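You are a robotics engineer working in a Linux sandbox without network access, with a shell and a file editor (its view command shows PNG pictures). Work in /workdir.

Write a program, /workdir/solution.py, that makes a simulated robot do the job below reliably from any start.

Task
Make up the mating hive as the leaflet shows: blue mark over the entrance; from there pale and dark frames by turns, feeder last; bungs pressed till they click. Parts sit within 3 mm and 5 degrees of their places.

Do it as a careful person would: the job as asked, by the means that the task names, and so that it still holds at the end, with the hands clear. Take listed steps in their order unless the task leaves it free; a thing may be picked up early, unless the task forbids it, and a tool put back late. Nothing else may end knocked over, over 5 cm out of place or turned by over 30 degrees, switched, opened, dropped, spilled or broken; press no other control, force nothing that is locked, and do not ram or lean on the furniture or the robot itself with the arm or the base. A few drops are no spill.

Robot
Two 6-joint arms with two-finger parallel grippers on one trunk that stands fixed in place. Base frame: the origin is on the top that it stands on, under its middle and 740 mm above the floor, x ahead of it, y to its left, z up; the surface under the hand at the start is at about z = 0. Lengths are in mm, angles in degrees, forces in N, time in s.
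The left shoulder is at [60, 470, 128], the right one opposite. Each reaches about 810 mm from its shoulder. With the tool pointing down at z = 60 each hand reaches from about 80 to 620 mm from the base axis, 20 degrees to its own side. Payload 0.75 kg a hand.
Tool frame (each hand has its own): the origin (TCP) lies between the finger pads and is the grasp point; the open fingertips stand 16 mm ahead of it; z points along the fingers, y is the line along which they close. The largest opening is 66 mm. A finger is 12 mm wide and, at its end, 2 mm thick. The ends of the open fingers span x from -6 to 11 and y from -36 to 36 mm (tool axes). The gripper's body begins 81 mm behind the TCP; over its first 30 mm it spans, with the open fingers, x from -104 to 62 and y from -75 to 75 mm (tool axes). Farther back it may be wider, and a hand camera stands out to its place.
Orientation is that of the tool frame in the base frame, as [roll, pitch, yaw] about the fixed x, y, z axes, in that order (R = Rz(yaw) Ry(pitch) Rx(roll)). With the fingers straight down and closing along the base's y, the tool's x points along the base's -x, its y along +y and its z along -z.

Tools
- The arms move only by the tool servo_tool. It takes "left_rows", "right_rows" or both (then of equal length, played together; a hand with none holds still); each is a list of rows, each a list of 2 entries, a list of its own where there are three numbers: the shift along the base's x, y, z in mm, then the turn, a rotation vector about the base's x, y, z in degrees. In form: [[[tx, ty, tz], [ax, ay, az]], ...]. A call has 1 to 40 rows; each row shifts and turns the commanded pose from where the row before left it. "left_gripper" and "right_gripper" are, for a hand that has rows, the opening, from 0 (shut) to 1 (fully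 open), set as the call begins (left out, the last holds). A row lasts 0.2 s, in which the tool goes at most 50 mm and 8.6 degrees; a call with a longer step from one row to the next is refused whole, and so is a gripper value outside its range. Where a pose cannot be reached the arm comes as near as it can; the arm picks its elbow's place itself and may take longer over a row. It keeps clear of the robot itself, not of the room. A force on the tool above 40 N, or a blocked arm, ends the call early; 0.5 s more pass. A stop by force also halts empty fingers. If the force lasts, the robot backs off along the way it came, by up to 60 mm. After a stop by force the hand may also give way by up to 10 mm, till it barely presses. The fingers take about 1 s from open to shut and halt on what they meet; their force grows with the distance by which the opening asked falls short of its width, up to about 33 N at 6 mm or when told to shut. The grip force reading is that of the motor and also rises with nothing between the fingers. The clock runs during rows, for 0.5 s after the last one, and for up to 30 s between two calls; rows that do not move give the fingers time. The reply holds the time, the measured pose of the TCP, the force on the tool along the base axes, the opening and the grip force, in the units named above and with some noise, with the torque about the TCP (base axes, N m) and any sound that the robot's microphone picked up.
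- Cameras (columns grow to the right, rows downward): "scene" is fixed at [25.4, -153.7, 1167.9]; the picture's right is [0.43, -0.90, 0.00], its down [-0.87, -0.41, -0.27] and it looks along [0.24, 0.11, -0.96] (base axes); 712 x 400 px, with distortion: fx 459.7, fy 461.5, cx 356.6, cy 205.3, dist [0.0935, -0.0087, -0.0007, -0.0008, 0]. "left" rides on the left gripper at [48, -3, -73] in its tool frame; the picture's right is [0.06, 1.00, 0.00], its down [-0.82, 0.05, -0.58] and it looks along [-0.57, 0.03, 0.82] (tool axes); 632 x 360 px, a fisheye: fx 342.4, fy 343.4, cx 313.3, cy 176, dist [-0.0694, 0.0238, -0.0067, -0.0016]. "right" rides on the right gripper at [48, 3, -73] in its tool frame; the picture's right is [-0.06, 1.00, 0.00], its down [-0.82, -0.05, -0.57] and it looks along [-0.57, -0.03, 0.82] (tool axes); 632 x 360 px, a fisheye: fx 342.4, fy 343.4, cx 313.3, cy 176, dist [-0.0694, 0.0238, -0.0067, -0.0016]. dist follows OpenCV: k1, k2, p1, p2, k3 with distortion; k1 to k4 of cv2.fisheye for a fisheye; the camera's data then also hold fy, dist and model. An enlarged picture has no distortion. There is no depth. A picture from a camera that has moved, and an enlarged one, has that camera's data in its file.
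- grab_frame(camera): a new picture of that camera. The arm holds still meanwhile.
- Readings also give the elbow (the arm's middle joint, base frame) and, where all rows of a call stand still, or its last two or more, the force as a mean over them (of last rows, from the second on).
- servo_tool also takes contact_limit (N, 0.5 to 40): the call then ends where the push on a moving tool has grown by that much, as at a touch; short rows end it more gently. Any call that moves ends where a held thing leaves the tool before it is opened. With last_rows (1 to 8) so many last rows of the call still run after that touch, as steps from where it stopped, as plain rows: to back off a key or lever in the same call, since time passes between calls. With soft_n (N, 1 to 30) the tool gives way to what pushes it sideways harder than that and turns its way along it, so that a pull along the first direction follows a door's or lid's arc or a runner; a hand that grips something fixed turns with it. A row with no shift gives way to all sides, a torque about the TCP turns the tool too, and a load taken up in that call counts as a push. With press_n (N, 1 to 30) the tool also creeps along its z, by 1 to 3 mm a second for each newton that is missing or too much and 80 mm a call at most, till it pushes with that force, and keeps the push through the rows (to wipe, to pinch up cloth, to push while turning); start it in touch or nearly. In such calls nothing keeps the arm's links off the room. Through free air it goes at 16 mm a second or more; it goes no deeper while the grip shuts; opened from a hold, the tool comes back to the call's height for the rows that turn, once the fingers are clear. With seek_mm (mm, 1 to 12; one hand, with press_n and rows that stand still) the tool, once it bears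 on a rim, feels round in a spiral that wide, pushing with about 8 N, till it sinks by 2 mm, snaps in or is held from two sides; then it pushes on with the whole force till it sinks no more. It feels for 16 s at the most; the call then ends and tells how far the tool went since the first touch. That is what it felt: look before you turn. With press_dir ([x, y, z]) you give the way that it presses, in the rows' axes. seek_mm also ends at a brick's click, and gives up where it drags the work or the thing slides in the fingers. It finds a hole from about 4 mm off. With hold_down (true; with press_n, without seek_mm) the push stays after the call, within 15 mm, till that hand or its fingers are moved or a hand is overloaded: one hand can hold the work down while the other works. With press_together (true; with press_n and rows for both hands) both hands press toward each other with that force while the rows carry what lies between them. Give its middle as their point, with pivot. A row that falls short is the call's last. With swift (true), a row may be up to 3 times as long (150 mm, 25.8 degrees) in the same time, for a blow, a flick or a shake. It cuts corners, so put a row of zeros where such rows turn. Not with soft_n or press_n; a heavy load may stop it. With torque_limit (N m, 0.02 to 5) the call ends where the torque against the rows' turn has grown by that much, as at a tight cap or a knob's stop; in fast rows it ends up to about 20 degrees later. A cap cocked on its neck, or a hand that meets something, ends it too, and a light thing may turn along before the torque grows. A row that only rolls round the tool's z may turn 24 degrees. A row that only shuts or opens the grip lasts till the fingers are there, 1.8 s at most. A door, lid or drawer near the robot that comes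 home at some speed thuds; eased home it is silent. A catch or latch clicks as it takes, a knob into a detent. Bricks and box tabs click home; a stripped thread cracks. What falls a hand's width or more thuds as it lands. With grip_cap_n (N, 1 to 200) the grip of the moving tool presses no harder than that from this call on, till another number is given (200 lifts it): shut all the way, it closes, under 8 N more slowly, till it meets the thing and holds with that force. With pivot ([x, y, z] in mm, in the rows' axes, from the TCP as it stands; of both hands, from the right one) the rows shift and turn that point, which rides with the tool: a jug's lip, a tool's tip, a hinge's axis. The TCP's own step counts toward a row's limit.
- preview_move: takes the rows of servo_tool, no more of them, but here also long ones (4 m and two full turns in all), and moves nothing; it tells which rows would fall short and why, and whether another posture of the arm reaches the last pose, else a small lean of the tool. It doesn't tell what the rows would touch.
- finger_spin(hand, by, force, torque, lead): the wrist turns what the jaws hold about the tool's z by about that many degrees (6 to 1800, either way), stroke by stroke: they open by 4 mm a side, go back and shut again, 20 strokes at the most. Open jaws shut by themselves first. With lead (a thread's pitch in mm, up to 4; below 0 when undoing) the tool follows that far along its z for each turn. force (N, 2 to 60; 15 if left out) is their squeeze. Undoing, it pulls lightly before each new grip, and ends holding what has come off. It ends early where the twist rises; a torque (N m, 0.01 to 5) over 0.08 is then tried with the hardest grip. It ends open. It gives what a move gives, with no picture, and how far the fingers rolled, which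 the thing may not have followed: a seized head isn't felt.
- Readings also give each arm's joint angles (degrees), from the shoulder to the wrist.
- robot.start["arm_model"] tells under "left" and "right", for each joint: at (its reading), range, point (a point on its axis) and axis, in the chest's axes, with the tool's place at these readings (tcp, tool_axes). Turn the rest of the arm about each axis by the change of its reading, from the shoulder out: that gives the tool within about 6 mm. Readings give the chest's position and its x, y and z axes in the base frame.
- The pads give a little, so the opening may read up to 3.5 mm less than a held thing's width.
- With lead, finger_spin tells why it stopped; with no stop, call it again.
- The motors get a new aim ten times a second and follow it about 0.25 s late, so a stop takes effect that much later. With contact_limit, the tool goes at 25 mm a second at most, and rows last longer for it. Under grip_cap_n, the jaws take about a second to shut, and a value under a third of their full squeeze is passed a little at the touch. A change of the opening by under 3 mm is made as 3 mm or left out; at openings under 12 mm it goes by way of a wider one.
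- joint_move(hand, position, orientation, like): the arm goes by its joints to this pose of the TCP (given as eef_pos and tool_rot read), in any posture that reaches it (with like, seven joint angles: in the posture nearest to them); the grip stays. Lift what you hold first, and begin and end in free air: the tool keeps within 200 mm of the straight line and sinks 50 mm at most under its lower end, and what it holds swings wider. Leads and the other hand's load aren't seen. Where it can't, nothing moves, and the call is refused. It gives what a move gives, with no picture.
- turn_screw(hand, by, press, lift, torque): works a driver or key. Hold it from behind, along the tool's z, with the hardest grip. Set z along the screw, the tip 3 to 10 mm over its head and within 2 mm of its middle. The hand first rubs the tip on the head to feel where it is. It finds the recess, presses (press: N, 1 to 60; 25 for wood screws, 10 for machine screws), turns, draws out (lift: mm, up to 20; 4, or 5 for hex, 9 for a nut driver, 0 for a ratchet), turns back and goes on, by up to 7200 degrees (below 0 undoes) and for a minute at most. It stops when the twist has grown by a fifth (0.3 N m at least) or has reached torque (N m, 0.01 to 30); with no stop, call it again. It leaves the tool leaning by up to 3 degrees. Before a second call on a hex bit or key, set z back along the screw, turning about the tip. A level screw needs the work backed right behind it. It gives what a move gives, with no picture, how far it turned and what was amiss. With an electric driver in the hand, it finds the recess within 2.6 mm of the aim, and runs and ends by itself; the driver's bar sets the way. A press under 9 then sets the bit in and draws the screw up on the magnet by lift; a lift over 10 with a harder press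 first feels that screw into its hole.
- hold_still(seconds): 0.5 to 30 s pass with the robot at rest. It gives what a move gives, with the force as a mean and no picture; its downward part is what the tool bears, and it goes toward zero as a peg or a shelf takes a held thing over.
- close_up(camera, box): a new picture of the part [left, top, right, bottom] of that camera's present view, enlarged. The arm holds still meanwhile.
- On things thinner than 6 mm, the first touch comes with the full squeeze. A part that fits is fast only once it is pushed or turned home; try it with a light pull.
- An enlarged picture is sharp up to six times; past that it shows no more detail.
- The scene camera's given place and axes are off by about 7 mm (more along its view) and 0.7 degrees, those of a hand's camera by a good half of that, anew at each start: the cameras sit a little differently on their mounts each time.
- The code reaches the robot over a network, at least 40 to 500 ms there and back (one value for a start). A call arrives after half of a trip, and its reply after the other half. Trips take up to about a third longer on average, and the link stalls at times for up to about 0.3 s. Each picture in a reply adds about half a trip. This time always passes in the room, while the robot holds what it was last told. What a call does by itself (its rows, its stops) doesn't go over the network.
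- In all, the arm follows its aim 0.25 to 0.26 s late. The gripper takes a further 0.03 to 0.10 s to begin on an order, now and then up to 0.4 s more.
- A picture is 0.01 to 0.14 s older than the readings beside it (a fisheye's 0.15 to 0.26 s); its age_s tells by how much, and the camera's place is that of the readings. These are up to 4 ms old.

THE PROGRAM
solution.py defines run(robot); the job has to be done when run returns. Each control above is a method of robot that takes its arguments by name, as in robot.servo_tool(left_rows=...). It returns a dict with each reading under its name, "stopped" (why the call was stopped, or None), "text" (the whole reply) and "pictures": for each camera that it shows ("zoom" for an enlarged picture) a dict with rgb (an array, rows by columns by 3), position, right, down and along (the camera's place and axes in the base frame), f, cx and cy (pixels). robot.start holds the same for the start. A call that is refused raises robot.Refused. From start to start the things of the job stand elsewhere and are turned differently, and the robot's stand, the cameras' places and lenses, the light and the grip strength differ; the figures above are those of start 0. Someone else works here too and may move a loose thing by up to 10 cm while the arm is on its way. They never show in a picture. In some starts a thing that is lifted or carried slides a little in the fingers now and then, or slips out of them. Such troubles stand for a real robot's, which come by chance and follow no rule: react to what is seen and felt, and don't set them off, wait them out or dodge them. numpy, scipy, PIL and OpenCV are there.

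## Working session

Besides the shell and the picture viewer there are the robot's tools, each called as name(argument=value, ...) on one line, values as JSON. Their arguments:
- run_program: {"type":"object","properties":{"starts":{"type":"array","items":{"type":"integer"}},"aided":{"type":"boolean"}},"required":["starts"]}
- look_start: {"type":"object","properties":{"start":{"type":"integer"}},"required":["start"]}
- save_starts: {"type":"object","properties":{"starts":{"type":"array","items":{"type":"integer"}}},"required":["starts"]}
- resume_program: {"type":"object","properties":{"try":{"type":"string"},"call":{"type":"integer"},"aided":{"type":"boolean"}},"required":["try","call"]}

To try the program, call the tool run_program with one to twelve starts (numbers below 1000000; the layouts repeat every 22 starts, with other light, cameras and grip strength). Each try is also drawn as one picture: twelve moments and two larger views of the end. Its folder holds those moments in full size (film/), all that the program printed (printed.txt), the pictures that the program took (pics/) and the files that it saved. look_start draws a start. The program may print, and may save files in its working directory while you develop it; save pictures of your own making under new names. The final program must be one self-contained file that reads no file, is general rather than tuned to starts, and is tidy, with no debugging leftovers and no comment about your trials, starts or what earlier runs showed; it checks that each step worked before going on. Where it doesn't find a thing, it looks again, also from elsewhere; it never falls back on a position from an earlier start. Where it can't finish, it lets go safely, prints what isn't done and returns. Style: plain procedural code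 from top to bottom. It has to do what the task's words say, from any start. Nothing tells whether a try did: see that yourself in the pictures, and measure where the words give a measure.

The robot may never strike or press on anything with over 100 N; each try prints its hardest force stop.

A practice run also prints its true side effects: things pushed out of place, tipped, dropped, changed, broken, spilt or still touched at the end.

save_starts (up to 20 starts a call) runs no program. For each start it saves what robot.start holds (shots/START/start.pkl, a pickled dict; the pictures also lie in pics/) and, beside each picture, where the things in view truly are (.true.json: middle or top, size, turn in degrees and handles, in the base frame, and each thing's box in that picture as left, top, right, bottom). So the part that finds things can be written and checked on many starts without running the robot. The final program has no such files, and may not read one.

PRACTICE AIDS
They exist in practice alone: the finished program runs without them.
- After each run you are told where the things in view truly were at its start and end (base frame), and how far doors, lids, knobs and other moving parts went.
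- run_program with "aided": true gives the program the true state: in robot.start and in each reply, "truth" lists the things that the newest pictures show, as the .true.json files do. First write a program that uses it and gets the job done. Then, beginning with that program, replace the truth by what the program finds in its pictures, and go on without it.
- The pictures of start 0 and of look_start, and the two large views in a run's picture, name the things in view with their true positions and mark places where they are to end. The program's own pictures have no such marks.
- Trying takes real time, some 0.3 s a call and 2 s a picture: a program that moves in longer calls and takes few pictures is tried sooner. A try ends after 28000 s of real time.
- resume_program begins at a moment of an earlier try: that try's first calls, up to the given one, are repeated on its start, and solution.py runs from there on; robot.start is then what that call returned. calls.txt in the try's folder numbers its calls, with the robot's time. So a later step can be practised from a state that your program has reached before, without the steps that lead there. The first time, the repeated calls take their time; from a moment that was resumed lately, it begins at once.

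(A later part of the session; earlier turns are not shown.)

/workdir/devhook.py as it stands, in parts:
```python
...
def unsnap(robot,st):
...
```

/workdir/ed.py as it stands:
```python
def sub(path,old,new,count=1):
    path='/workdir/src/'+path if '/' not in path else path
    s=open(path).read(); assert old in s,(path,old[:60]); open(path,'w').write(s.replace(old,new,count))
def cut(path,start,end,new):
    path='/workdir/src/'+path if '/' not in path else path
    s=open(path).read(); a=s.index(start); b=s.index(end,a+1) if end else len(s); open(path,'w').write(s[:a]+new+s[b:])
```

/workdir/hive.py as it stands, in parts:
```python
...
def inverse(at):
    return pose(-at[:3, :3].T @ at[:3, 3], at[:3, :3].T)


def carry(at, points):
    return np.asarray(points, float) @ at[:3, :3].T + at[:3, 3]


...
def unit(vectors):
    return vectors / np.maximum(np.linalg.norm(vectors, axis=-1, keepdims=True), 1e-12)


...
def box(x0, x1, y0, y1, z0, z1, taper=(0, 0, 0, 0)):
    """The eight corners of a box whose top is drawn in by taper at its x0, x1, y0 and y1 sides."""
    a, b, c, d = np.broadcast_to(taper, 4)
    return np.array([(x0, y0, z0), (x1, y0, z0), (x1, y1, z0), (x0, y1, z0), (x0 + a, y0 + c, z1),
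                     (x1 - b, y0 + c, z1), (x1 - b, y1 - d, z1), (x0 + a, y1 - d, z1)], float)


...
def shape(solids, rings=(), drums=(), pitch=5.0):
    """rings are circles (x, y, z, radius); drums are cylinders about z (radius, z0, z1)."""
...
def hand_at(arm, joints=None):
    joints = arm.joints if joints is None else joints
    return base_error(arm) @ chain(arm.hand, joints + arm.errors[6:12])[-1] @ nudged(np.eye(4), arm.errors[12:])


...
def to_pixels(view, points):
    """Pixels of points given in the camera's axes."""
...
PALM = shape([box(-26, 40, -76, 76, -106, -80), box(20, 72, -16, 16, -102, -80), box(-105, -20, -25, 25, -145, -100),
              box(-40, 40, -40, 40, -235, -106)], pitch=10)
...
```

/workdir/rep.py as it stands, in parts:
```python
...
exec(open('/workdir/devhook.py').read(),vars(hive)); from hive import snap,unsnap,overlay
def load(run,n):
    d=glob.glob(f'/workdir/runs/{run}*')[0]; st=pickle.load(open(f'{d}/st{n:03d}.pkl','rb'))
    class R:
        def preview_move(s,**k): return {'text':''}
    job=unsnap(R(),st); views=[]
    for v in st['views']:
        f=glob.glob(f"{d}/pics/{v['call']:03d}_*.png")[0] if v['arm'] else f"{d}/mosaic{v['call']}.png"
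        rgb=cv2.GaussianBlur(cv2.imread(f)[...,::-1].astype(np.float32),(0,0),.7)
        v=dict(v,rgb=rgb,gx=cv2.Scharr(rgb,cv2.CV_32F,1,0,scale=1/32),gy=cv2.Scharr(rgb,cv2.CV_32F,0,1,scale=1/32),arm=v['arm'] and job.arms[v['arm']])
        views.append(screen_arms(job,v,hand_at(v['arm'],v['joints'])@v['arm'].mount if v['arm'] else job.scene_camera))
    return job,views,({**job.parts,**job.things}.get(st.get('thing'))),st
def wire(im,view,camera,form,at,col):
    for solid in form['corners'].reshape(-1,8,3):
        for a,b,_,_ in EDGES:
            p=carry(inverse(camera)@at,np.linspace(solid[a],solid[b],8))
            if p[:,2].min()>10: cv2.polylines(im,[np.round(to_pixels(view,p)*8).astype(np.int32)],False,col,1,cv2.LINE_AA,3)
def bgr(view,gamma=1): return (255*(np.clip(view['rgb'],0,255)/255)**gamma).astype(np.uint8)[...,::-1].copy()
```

View /workdir/v/a.png

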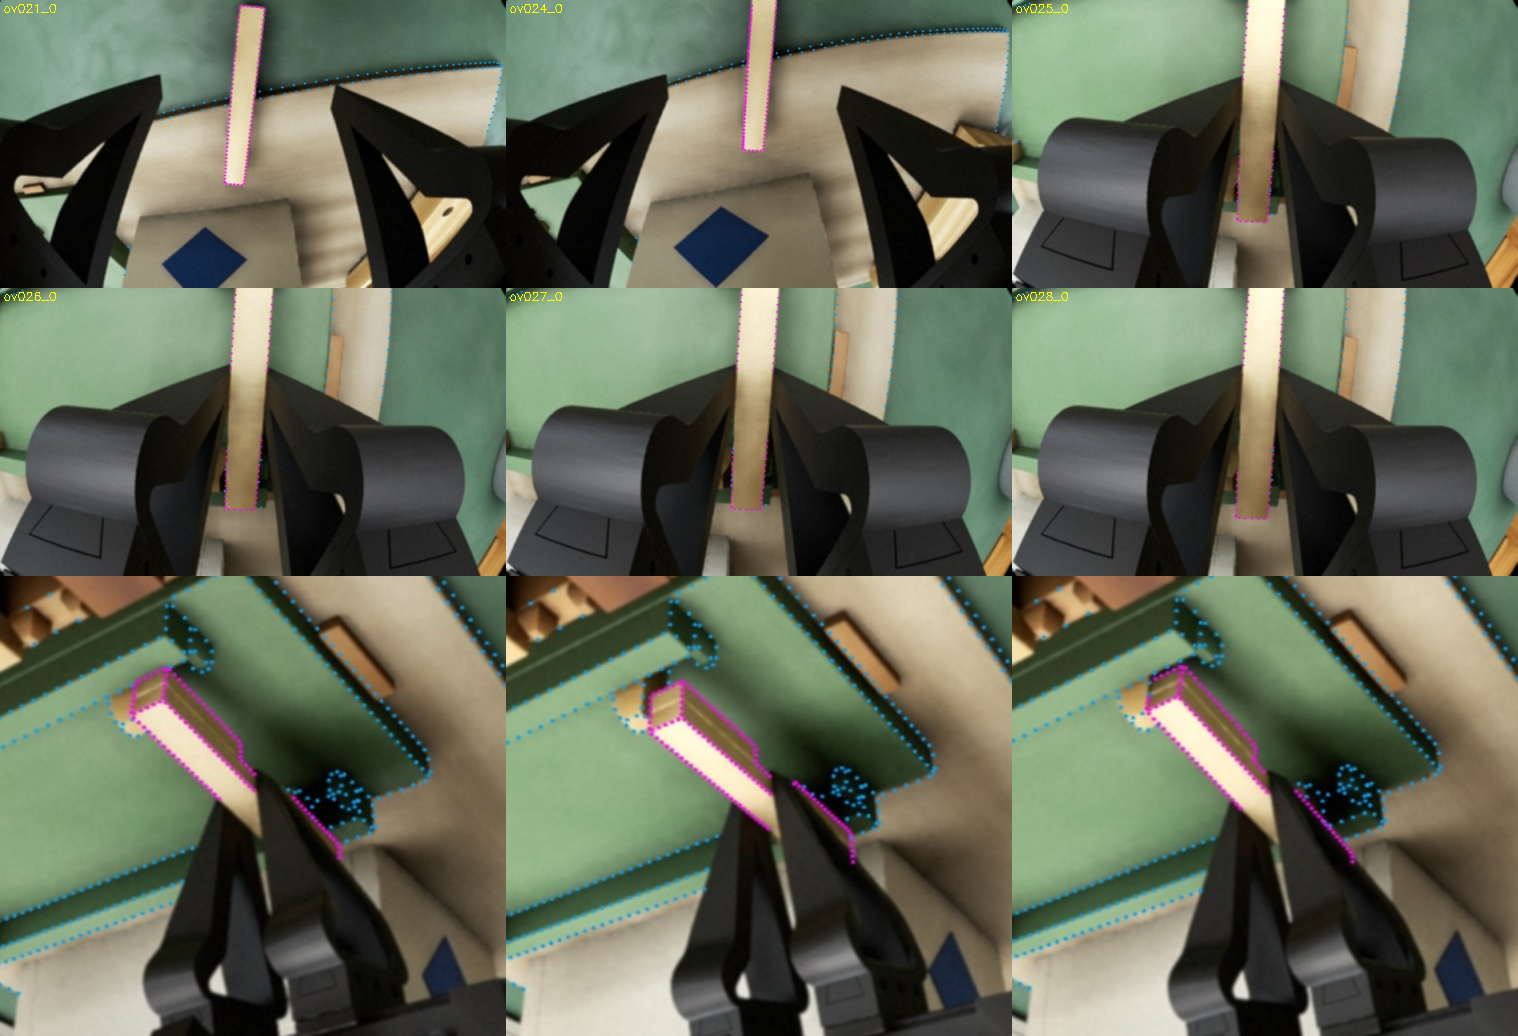

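```bash
cd /workdir && ls runs/021_start0/pics | grep png | head -40 | tr '\n' ' '; ls runs/021_start0/pics | wc -l; grep -nE "grab|close" runs/021_start0/calls.txt | head -30 | tr '\n' ';'; sed -n 1,6p runs/021_start0/calls.txt; python3 -c "
import pickle
for n in (9,10,20,25): print([v['call'] for v in pickle.load(open(f'runs/021_start0/st{n:03d}.pkl','rb'))['views']])"
```

```text
000_left.png 000_right.png 000_scene.png 008_zoom.png 009_zoom.png 010_zoom.png 011_zoom.png 012_zoom.png 013_zoom.png 014_zoom.png 015_zoom.png 016_zoom.png 019_left.png 021_left.png 025_left.png 029_left.png 032_left.png 037_right.png 040_right.png 044_right.png 048_right.png 052_right.png 058_left.png 060_left.png 071_left.png 072_zoom.png 081_left.png 082_zoom.png 092_left.png 093_zoom.png 101_left.png 102_zoom.png 117_left.png 118_zoom.png 133_left.png 134_zoom.png 138_right.png 150_right.png 151_zoom.png 161_right.png 246
7:7 14.1 s close_up;8:8 14.2 s close_up;9:9 14.2 s close_up;10:10 14.3 s close_up;11:11 14.4 s close_up;12:12 14.5 s close_up;13:13 14.6 s close_up;14:14 14.6 s close_up;15:15 14.7 s close_up;17:17 33.5 s grab_frame;19:19 37.8 s grab_frame;22:22 48.2 s grab_frame;25:25 61.7 s grab_frame;27:27 67.3 s grab_frame;30:30 77.7 s grab_frame;32:32 83.1 s grab_frame;35:35 94.8 s grab_frame;38:38 105.6 s grab_frame;41:41 116.9 s grab_frame;45:45 131.2 s grab_frame;47:47 133.6 s grab_frame;56:56 152.8 s grab_frame;57:57 152.9 s close_up;65:65 164.1 s grab_frame;66:66 164.2 s close_up;75:75 175.0 s grab_frame;76:76 175.1 s close_up;83:83 183.7 s grab_frame;84:84 183.8 s close_up;97:97 209.9 s grab_frame;1 4.1 s servo_tool
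2 4.9 s joint_move
3 10.9 s servo_tool
4 11.7 s joint_move
5 12.8 s servo_tool
6 14.0 s servo_tool
[17]
[19]
[45]
[56, 57]
```

```bash
cd /workdir && python3 - <<'EOF'
from ed import *
sub('/workdir/rep.py','''f=glob.glob(f"{d}/pics/{v['call']:03d}_*.png")[0] if v['arm']''','''f=picture(d,v['call']) if v['arm']''')
sub('/workdir/rep.py','def load(','''def picture(d,call):
    import os
    calls=[int(l.split()[0]) for l in open(d+'/calls.txt') if 'grab_frame' in l or 'close_up' in l]
    files=sorted((f for f in glob.glob(d+'/pics/*.png') if not os.path.basename(f).startswith('000_')),key=lambda f:int(os.path.basename(f).split('_')[0]))
    return files[calls.index(call)-len(calls)] if len(files)<len(calls) else files[calls.index(call)]
def load(''')
EOF
timeout 200 python3 t28.py
```

```text
25 20 [np.float64(21.4), np.float64(29.3)] | 25 8 [np.float64(9.4), np.float64(18.4)] | 25 4.8 [np.float64(6.2), np.float64(16.1)] | 25 0 [np.float64(1.4), np.float64(11.4)] | 
27 20 [np.float64(22.7), np.float64(18.3)] | 27 8 [np.float64(10.7), np.float64(9.5)] | 27 4.8 [np.float64(7.5), np.float64(6.4)] | 27 0 [np.float64(2.7), np.float64(2.6)] | 
28 20 [np.float64(22.6), np.float64(18.5)] | 28 8 [np.float64(10.6), np.float64(9.6)] | 28 4.8 [np.float64(7.4), np.float64(6.5)] | 28 0 [np.float64(2.6), np.float64(2.7)] | 
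19 [[np.float64(16.8), np.float64(5.4)], [np.float64(16.7), np.float64(10.4)]] [236.53 152.16  30.92] [1.   0.01 0.1 ]
22 [[np.float64(16.8), np.float64(4.3)], [np.float64(16.7), np.float64(9.5)]] [237.03 102.31  30.97] [1.   0.01 0.09]
```

View /workdir/v/a.png

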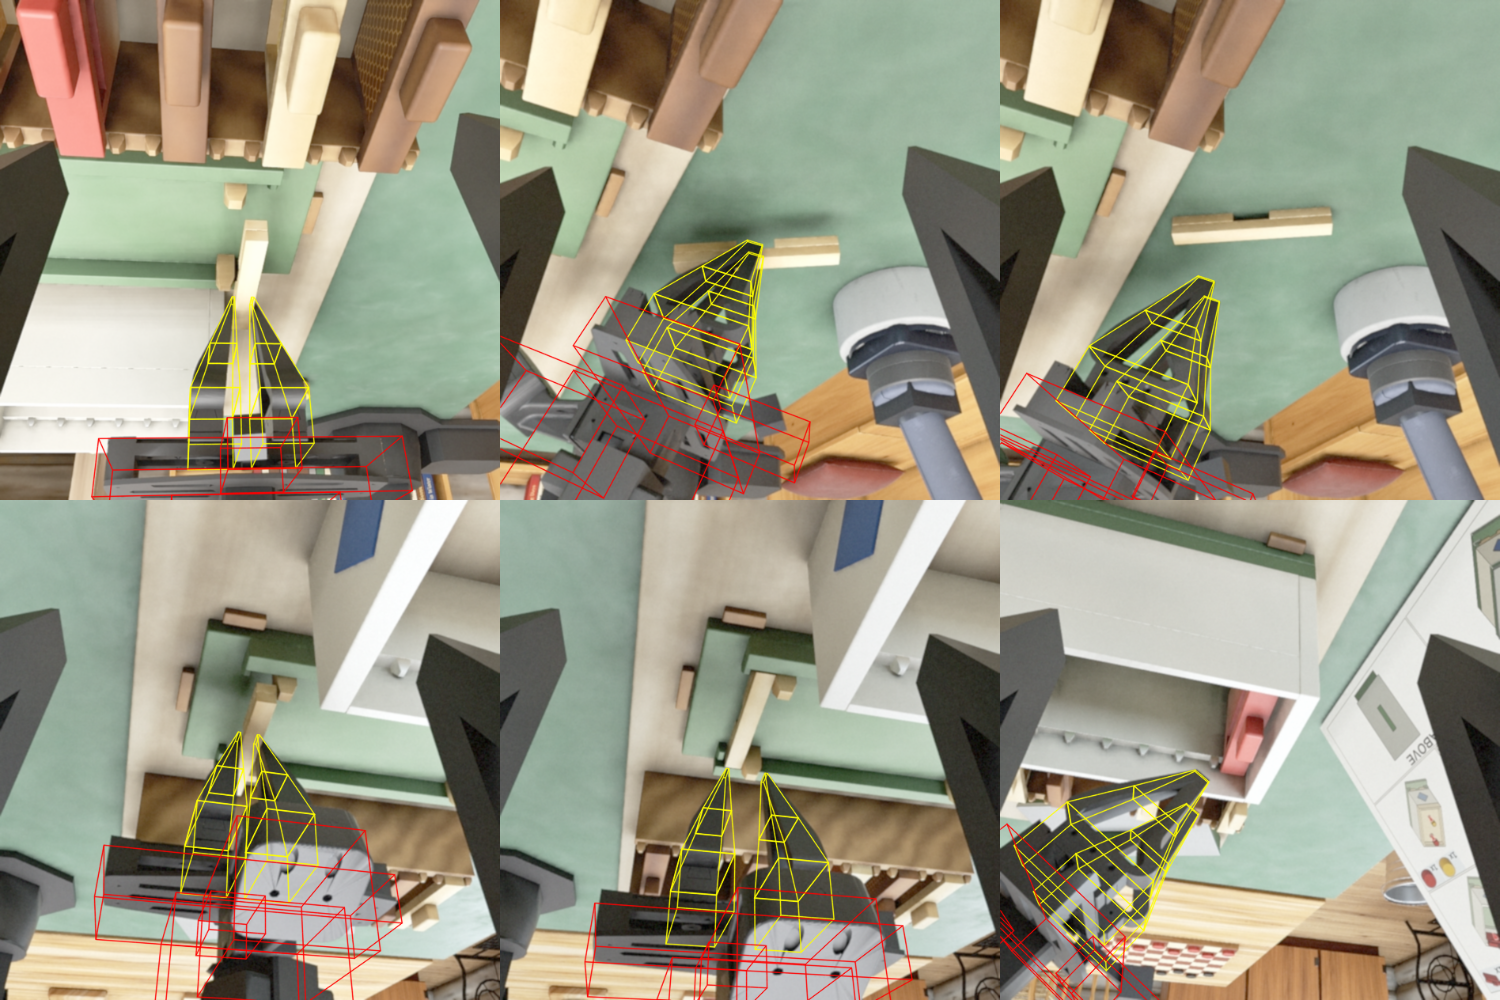

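```bash
cd /workdir && sed -n '/CHECKPOINT inner/,/CHECKPOINT yellow/p;/CHECKPOINT roof/,/PLAN108/p' runs/021_start4/log.txt | cut -c1-170; cat > t29.py <<'EOF'
from rep import *
import os
# find watcher views that show the other hand's camera from the side
cands=[]
for run in ('021_start0','021_start4'):
    for f in sorted(glob.glob(f'runs/{run}/st*.pkl')):
        st=pickle.load(open(f,'rb'))
        if len(st['views'])==2:
            job=unsnap(None,st); a,b=(job.arms[v['arm']] for v in st['views']); cam=hand_at(b)@b.mount; H=hand_at(a)
            p=carry(inverse(cam)@H,(55,0,-80)); px=to_pixels(st['views'][1],p); d=unit(carry(inverse(H),cam[:3,3])-(55,0,-80))
            if p[2]>0 and (px>70).all() and (px<560).all(): cands.append((run,int(f[-7:-4]),d.round(2),int(p[2])))
print(cands)
CAM=shape([box(34,76,-20,20,-102,-58)])
ims=[]
for run,n,d,z in sorted(cands,key=lambda c:-abs(c[2][1]))[:2]+sorted(cands,key=lambda c:-c[2][0])[:1]:
    job,views,thing,st=load(run,n); v=views[1]; arm=views[0]['arm']; cam=hand_at(v['arm'])@v['arm'].mount; im=bgr(v,.5); H=hand_at(arm)
    wire(im,v,cam,PALM,H,(0,0,255)); wire(im,v,cam,CAM,H,(0,255,0))
    c=to_pixels(v,carry(inverse(cam)@H,(30,0,-80))).astype(int); im=cv2.copyMakeBorder(im,200,200,200,200,0)[c[1]:c[1]+400,c[0]:c[0]+400]; ims.append(cv2.resize(im,(500,500)))
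for n in (91,):
    job,views,thing,st=load('021_start4',n); ims.append(cv2.resize(bgr(views[1],.7),(500,500)))
job,views,thing,st=load('021_start4',106); ims.append(cv2.resize(bgr(views[1],.7),(500,500)))
ims.append(cv2.resize(cv2.copyMakeBorder(cv2.imread('runs/021_start4/ov032_0.jpg'),136,136,0,0,0),(500,500)))
cv2.imwrite('v/a.png',np.vstack([np.hstack(ims[:3]),np.hstack(ims[3:])]))
EOF
timeout 200 python3 t29.py
```

```text
[ 785 c388] CHECKPOINT inner cover call 388
[ 785 c388] PLAN88 inner cover left  w 8 tip [ 3. 61. 19.] lean 25>25@0 camtop goal [378.3 -45.2 128.7]
[ 793 c391]   look89 l:38/0.85 d0.0/0.0
[ 793 c391]   locate90 l inner cover 25 True plain 0.59 159/0.83 mid[394.2 341.6  31.4] up[0. 0. 1.] yaw35 d[-0.3 -1.4  4.5] 
[ 799 c396]    width 7.4 of 8
[ 816 c402]   look91 l:70/0.77 d0.3/0.1 r:573/0.78 d0.6/0.1 | inner cover 452/0.78 at[378.  -48.1 134.9] d[-0.1 -0.5 -0.9][-0.1  0.2  0. ]
[ 826 c407]    unsettled [-0.8 -0.4 -1.4] 0.2
[ 834 c411]    lower [ 0.  -0.7  0.6] [ 0.  -0.3 -0.1] F [1.9, -3.7, 12.3] w 7.4
[ 841 c416]   look92 l:284/0.78 d0.2/0.1 r:578/0.79 d0.3/0.0 | inner cover 533/0.79 at[378.6 -45.7 129.6] d[0.2 0.1 0.3][0.  0.2 0.1]
[ 841 c416] DONE inner cover 1 [ 0.3 -0.5  0.9] [ 0.1 -0.  -0. ]
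[ 841 c416] CHECKPOINT yellow bung call 416
[1097 c597] CHECKPOINT roof call 597
[1097 c597] PLAN103 roof right  w 19 tip [-3.  0. 29.] lean 20>20@1 camtop goal [378.5 -45.8 151.6]
[1101 c598]    OFF left [ 0.5 -1.9  2.2 -2.2 -3.1  2.4]  left joints allow a turn about the tool's z of: [140.0, -200.0] chest position: [-0.0, 0.0, 128.1] chest axes: [[
[1106 c600]   look104 r:54/0.84 d0.0/0.0
[1106 c600]   locate105 r roof 25 True plain 0.80 93/0.84 mid[ 354.7 -430.4   33.2] up[ 0.   -0.01  1.  ] yaw19 d[ 0.3  0.4 -1.5] 
[1113 c605]    width 19.5 of 19
[1139 c613]   look106 r:133/0.68 d0.1/0.0 l:498/0.66 d0.1/0.0 | roof 286/0.57 at[377.  -46.6 168.6] d[-0.8 -0.4  0.4][-0.6 -0.7 -0. ]
[1146 c618]    unsettled [0.  1.1 0.5] 0.2
[1156 c623]    lower [-0.4 -1.7 -5.3] [-0.5  0.4  0.1] F [0.3, -0.8, -0.6] w 19.5
[1166 c628]   look107 r:201/0.77 d0.4/0.0 l:565/0.68 d0.1/0.0 | roof 342/0.67 at[377.8 -46.8 145.1] d[-0.1  1.1 -1.3][-0.  -0.4  0. ]
[1166 c628] PLAN108 roof right  w 19 tip [-3. -0. 30.] lean 25>25@1 camtop goal [378.5 -45.8 151.6]
[('021_start0', 25, array([ 0.79,  0.57, -0.22]), 268), ('021_start0', 26, array([ 0.83,  0.55, -0.09]), 277), ('021_start0', 27, array([ 0.83,  0.55, -0.11]), 278), ('021_start0', 28, array([ 0.82,  0.57, -0.12]), 276), ('021_start0', 30, array([ 0.14, -0.94, -0.3 ]), 284), ('021_start0', 35, array([-0.93,  0.16, -0.33]), 344), ('021_start4', 25, array([ 0.95, -0.12, -0.28]), 260), ('021_start4', 39, array([-0.95,  0.19, -0.25]), 332), ('021_start4', 106, array([-0.16, -0.91, -0.38]), 298)]
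```

```bash
cd /workdir && wc -l src/*
```

```text
   80 src/a_poses.py
   82 src/b_shapes.py
   99 src/c_arms.py
  297 src/d_vision.py
   99 src/e_parts.py
  118 src/f_motion.py
  221 src/g_plan.py
  129 src/h_look.py
  274 src/i_survey.py
  124 src/j_work.py
  120 src/k_job.py
 1643 total
```

```bash
cd /workdir && cat src/a_poses.py src/b_shapes.py src/c_arms.py
```

```text
from functools import cache
from itertools import product
from types import SimpleNamespace

import cv2
import numpy as np
from scipy.linalg import block_diag, eigvalsh
from scipy.sparse.csgraph import dijkstra
from scipy.spatial.transform import Rotation

DEG = np.pi / 180


# ---------------------------------------------------------------------------
# Poses: 4 x 4 matrices in mm. A twist is a shift and a turn (radians) about a pose's own origin.
# ---------------------------------------------------------------------------

def pose(place=(0, 0, 0), turn=None):
    out = np.eye(4)
    out[:3, 3] = place
    if turn is not None:
        out[:3, :3] = turn
    return out


def spin(axis, degrees):
    """The turn about a base axis by one angle, or by each of many."""
    i, j = {"x": (1, 2), "y": (2, 0), "z": (0, 1)}[axis]
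    out = np.zeros(np.shape(degrees) + (3, 3))
    out[..., 3 - i - j, 3 - i - j] = 1
    out[..., i, i] = out[..., j, j] = np.cos(degrees * DEG)
    out[..., j, i] = np.sin(degrees * DEG)
    out[..., i, j] = -out[..., j, i]
    return out


def inverse(at):
    return pose(-at[:3, :3].T @ at[:3, 3], at[:3, :3].T)


def carry(at, points):
    return np.asarray(points, float) @ at[:3, :3].T + at[:3, 3]


def nudged(at, twist):
    return pose(at[:3, 3] + twist[:3], Rotation.from_rotvec(twist[3:]).as_matrix() @ at[:3, :3])


def many_nudged(at, twists):
    out = np.tile(np.eye(4), (len(twists), 1, 1))
    out[:, :3, :3] = Rotation.from_rotvec(twists[:, 3:]).as_matrix() @ at[:3, :3]
    out[:, :3, 3] = at[:3, 3] + twists[:, :3]
    return out


def shifted(at, by):
    return pose(at[:3, 3] + by, at[:3, :3])


def twist_to(goal, at):
    return np.r_[goal[:3, 3] - at[:3, 3], Rotation.from_matrix(goal[:3, :3] @ at[:3, :3].T).as_rotvec()]


def gap(one, other):
    """How far two poses are apart, in mm and in degrees."""
    twist = twist_to(one, other)
    return np.linalg.norm(twist[:3]), np.linalg.norm(twist[3:]) / DEG


def yaw_of(at):
    return np.arctan2(at[1, 0], at[0, 0]) / DEG


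def unit(vectors):
    return vectors / np.maximum(np.linalg.norm(vectors, axis=-1, keepdims=True), 1e-12)


def spread(shift, turn):
    """Standard deviations of a twist from mm and degrees, each one number or three."""
    return np.r_[np.broadcast_to(shift, 3), np.broadcast_to(turn, 3) * DEG]


# ---------------------------------------------------------------------------
# Shapes: unions of boxes (which may taper upward), with points along their visible edges.
# ---------------------------------------------------------------------------

FACES = [(0, 3, 2, 1), (4, 5, 6, 7), (0, 1, 5, 4), (1, 2, 6, 5), (2, 3, 7, 6), (3, 0, 4, 7)]
EDGES = [(0, 1, 0, 2), (1, 2, 0, 3), (2, 3, 0, 4), (3, 0, 0, 5), (4, 5, 1, 2), (5, 6, 1, 3),
         (6, 7, 1, 4), (7, 4, 1, 5), (0, 4, 2, 5), (1, 5, 2, 3), (2, 6, 3, 4), (3, 7, 4, 5)]


def box(x0, x1, y0, y1, z0, z1, taper=(0, 0, 0, 0)):
    """The eight corners of a box whose top is drawn in by taper at its x0, x1, y0 and y1 sides."""
    a, b, c, d = np.broadcast_to(taper, 4)
    return np.array([(x0, y0, z0), (x1, y0, z0), (x1, y1, z0), (x0, y1, z0), (x0 + a, y0 + c, z1),
                     (x1 - b, y0 + c, z1), (x1 - b, y1 - d, z1), (x0 + a, y1 - d, z1)], float)


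def mirrored(solids, axes):
    for axis in axes:
        flip = np.where(np.arange(3) == "xyz".index(axis), -1, 1)
        solids = solids + [solid * flip for solid in solids]
    return solids


def planes_of(solids):
    corners = np.array(solids)[:, FACES]
    normals = unit(np.cross(corners[:, :, 2] - corners[:, :, 0], corners[:, :, 3] - corners[:, :, 1]))
    outward = corners.mean(2) - np.array(solids).mean(1)[:, None]
    normals *= np.sign((normals * outward).sum(-1))[..., None]
    return np.concatenate([normals, -(normals * corners.mean(2)).sum(-1, keepdims=True)], -1)


def depth_in(planes, points):
    """How deep each point lies in the union of the solids; negative outside."""
    return -(planes[..., :3] @ points.T + planes[..., 3:]).max(1).min(0)


def shape(solids, rings=(), drums=(), pitch=5.0):
    """rings are circles (x, y, z, radius); drums are cylinders about z (radius, z0, z1)."""
    points, ways = [np.zeros((0, 3))], [np.zeros((0, 3))]
    planes = planes_of(solids) if solids else None
    for index, solid in enumerate(solids):
        for a, b, one, other in EDGES:
            length = np.linalg.norm(solid[b] - solid[a])
            if length < 3.5:
                continue
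            count = max(2, int(round(length / pitch)))
            share = (np.arange(count) + 0.5) / count
            along = solid[a] + share[:, None] * (solid[b] - solid[a])
            first, second = planes[index, one, :3], planes[index, other, :3]
            filled = sum(depth_in(planes, along + 0.3 * side) > 0 for side in (first - second, second - first, first + second))
            real = filled % 2 == 0
            points.append(along[real])
            ways.append(np.tile((solid[b] - solid[a]) / length, (real.sum(), 1)))
    solids, rings = list(solids), list(rings)
    for radius, z0, z1 in drums:
        rings += [(0, 0, z0, radius), (0, 0, z1, radius)]
        slab = box(-0.966 * radius, 0.966 * radius, -0.258 * radius, 0.258 * radius, z0, z1)
        solids += [slab @ spin("z", angle).T for angle in range(0, 180, 30)]
    for x, y, z, radius in rings:
        angle = np.arange(32) * np.pi / 16
        points.append(np.c_[x + radius * np.cos(angle), y + radius * np.sin(angle), np.full(32, z)])
        ways.append(np.c_[-np.sin(angle), np.cos(angle), np.zeros(32)])
    corners = np.concatenate(solids)
    return {"planes": planes_of(solids), "points": np.concatenate(points), "ways": np.concatenate(ways), "drums": drums,
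            "corners": corners, "hull": np.concatenate(points + [corners]), "low": corners.min(0), "high": corners.max(0)}


def apart(ones, others, enough=30.0):
    """The least distance, up to enough, between two lists of shapes with their poses; negative where they overlap."""
    least = enough
    for one, other in product(ones, others):
        for (form, at), (solid, solid_at) in ((one, other), (other, one)):
            into = inverse(solid_at) @ at
            corners = carry(into, form["corners"])
            if (corners.min(0) > solid["high"] + least).any() or (corners.max(0) < solid["low"] - least).any():
                break
            points = carry(into, form["hull"])
            points = points[((points > solid["low"] - max(least, 0)) & (points < solid["high"] + max(least, 0))).all(1)]
            least = min(least, -depth_in(solid["planes"], points).max(initial=-enough))
    return least


# ---------------------------------------------------------------------------
# The arms' kinematics. Joint angles are in degrees, and the left arm mirrors the right one.
# ---------------------------------------------------------------------------

OTHER = {"left": "right", "right": "left"}
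MIRROR = {"left": -1, "right": 1}
UPPER_ARM, UPPER_ARM_BEND, FOREARM, WRIST_TO_TCP = np.hypot(60, 300), np.arctan2(60, 300), 300.0, 200.0
LINKS = ((0, 0, 0), (0, 0, 0), (60, 0, 300), (0, 0, FOREARM), (0, 0, 0), (0, 0, WRIST_TO_TCP))
JOINT_RANGE = np.array([[-175, 175], [-104, 70], [2, 178], [-175, 175], [-105, 126], [-175, 175]], float)


def shoulder(hand):
    return np.array([60.0, -470.0 * MIRROR[hand], 128.0])


def chain(hand, joints):
    """The pose of each link; the last one is the tool's."""
    at, links = pose(shoulder(hand)), []
    for axis, angle, link in zip("zyyzyz", joints, LINKS):
        at = at @ pose(link, spin(axis, angle * (MIRROR[hand] if axis == "z" else 1)))
        links.append(at)
    return links


def jacobian(hand, joints, point):
    """The twist at a point of the tool for one degree of each joint."""
    links = np.array(chain(hand, joints))
    axes = np.where(np.array([axis == "z" for axis in "zyyzyz"])[:, None], MIRROR[hand] * links[:, :3, 2], links[:, :3, 1])
    return np.c_[np.cross(axes, point - links[:, :3, 3]), axes].T * DEG


def joints_for(hand, tools):
    """The joint angles (elbow up) for one or many tool poses, and the spare reach in mm, which is negative out of reach."""
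    x, y, z = np.moveaxis(tools[..., :3, 3] - WRIST_TO_TCP * tools[..., :3, 2] - shoulder(hand), -1, 0)
    heading, far = np.arctan2(y, x), np.sqrt(x * x + y * y + z * z)
    bend = np.arccos(np.clip((far ** 2 - UPPER_ARM ** 2 - FOREARM ** 2) / (2 * UPPER_ARM * FOREARM), -1, 1))
    lean = np.arctan2(np.hypot(x, y), z) - np.arctan2(FOREARM * np.sin(bend), UPPER_ARM + FOREARM * np.cos(bend))
    rest = spin("y", -(lean + bend) / DEG) @ spin("z", -heading / DEG) @ tools[..., :3, :3]
    sign = MIRROR[hand]
    joints = np.stack([sign * heading, lean - UPPER_ARM_BEND, bend + UPPER_ARM_BEND, sign * np.arctan2(rest[..., 1, 2], rest[..., 0, 2]),
                       np.arccos(np.clip(rest[..., 2, 2], -1, 1)), sign * np.arctan2(rest[..., 2, 1], -rest[..., 2, 0])], -1) / DEG
    leeway = np.minimum(joints - JOINT_RANGE[:, 0], JOINT_RANGE[:, 1] - joints).min(-1) - 5
    return joints, np.minimum.reduce([UPPER_ARM + FOREARM - far, 3 * leeway, 3 * (joints[..., 4] - 15), np.hypot(x, y) - 80])


def hand_turn(heading, lean=0.0):
    """The tool pointing down with its camera looking toward the heading, then leaning its fingers that way by lean."""
    return spin("z", heading) @ spin("y", -lean) @ np.diag([-1.0, 1, -1])


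# ---------------------------------------------------------------------------
# Where a hand truly is. The readings are off by errors in the arm's base, its joints and its
# tool; these 18 numbers are learnt from sightings, in which the hand's camera finds its own pose.
# ---------------------------------------------------------------------------

ERROR_DOUBT = np.r_[spread((16, 16, 4), (0.4, 0.4, 1.3)), np.full(6, 3.0), spread(4, 0.5)]


def base_error(arm):
    return nudged(np.eye(4), arm.errors[:6])


def hand_at(arm, joints=None):
    joints = arm.joints if joints is None else joints
    return base_error(arm) @ chain(arm.hand, joints + arm.errors[6:12])[-1] @ nudged(np.eye(4), arm.errors[12:])


def joints_to(arm, hands):
    """The readings at which the hand truly has these poses, and the spare reach."""
    joints, spare = joints_for(arm.hand, inverse(base_error(arm)) @ hands @ inverse(nudged(np.eye(4), arm.errors[12:])))
    return joints - arm.errors[6:12], spare


def error_slopes(arm, joints):
    """The camera's pose at these readings, and its twist for a unit of each error."""
    hand = hand_at(arm, joints)
    camera = hand @ arm.mount
    slopes = np.zeros((6, 18))
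    slopes[:, 6:12] = jacobian(arm.hand, joints + arm.errors[6:12], carry(inverse(base_error(arm)), camera[:3, 3]))
    for first, frame in ((0, np.eye(4)), (12, hand)):
        slopes[:3, first:first + 3] = slopes[3:, first + 3:first + 6] = frame[:3, :3]
        slopes[:3, first + 3:first + 6] = np.cross(frame[:3, :3].T, camera[:3, 3] - frame[:3, 3]).T
    return camera, slopes


def learn_errors(arm):
    """Fits the errors to all sightings; the newest counts most, and one that disagrees with the rest counts little."""
    for _ in range(5):
        normal, pull = np.diag(ERROR_DOUBT ** -2), -arm.errors * ERROR_DOUBT ** -2
        for age, (joints, seen, covariance) in enumerate(reversed(arm.sightings)):
            camera, slopes = error_slopes(arm, joints)
            miss = twist_to(seen, camera)
            weight = np.linalg.inv(covariance + np.diag(spread(0.2, 0.05) ** 2) * (16 if age else 1))
            weight /= 1 + (miss @ weight @ miss / 20 if age else 0)
            normal, pull = normal + slopes.T @ weight @ slopes, pull + slopes.T @ weight @ miss
        arm.errors = arm.errors + np.linalg.solve(normal, pull)
    arm.covariance = np.linalg.inv(normal)
```

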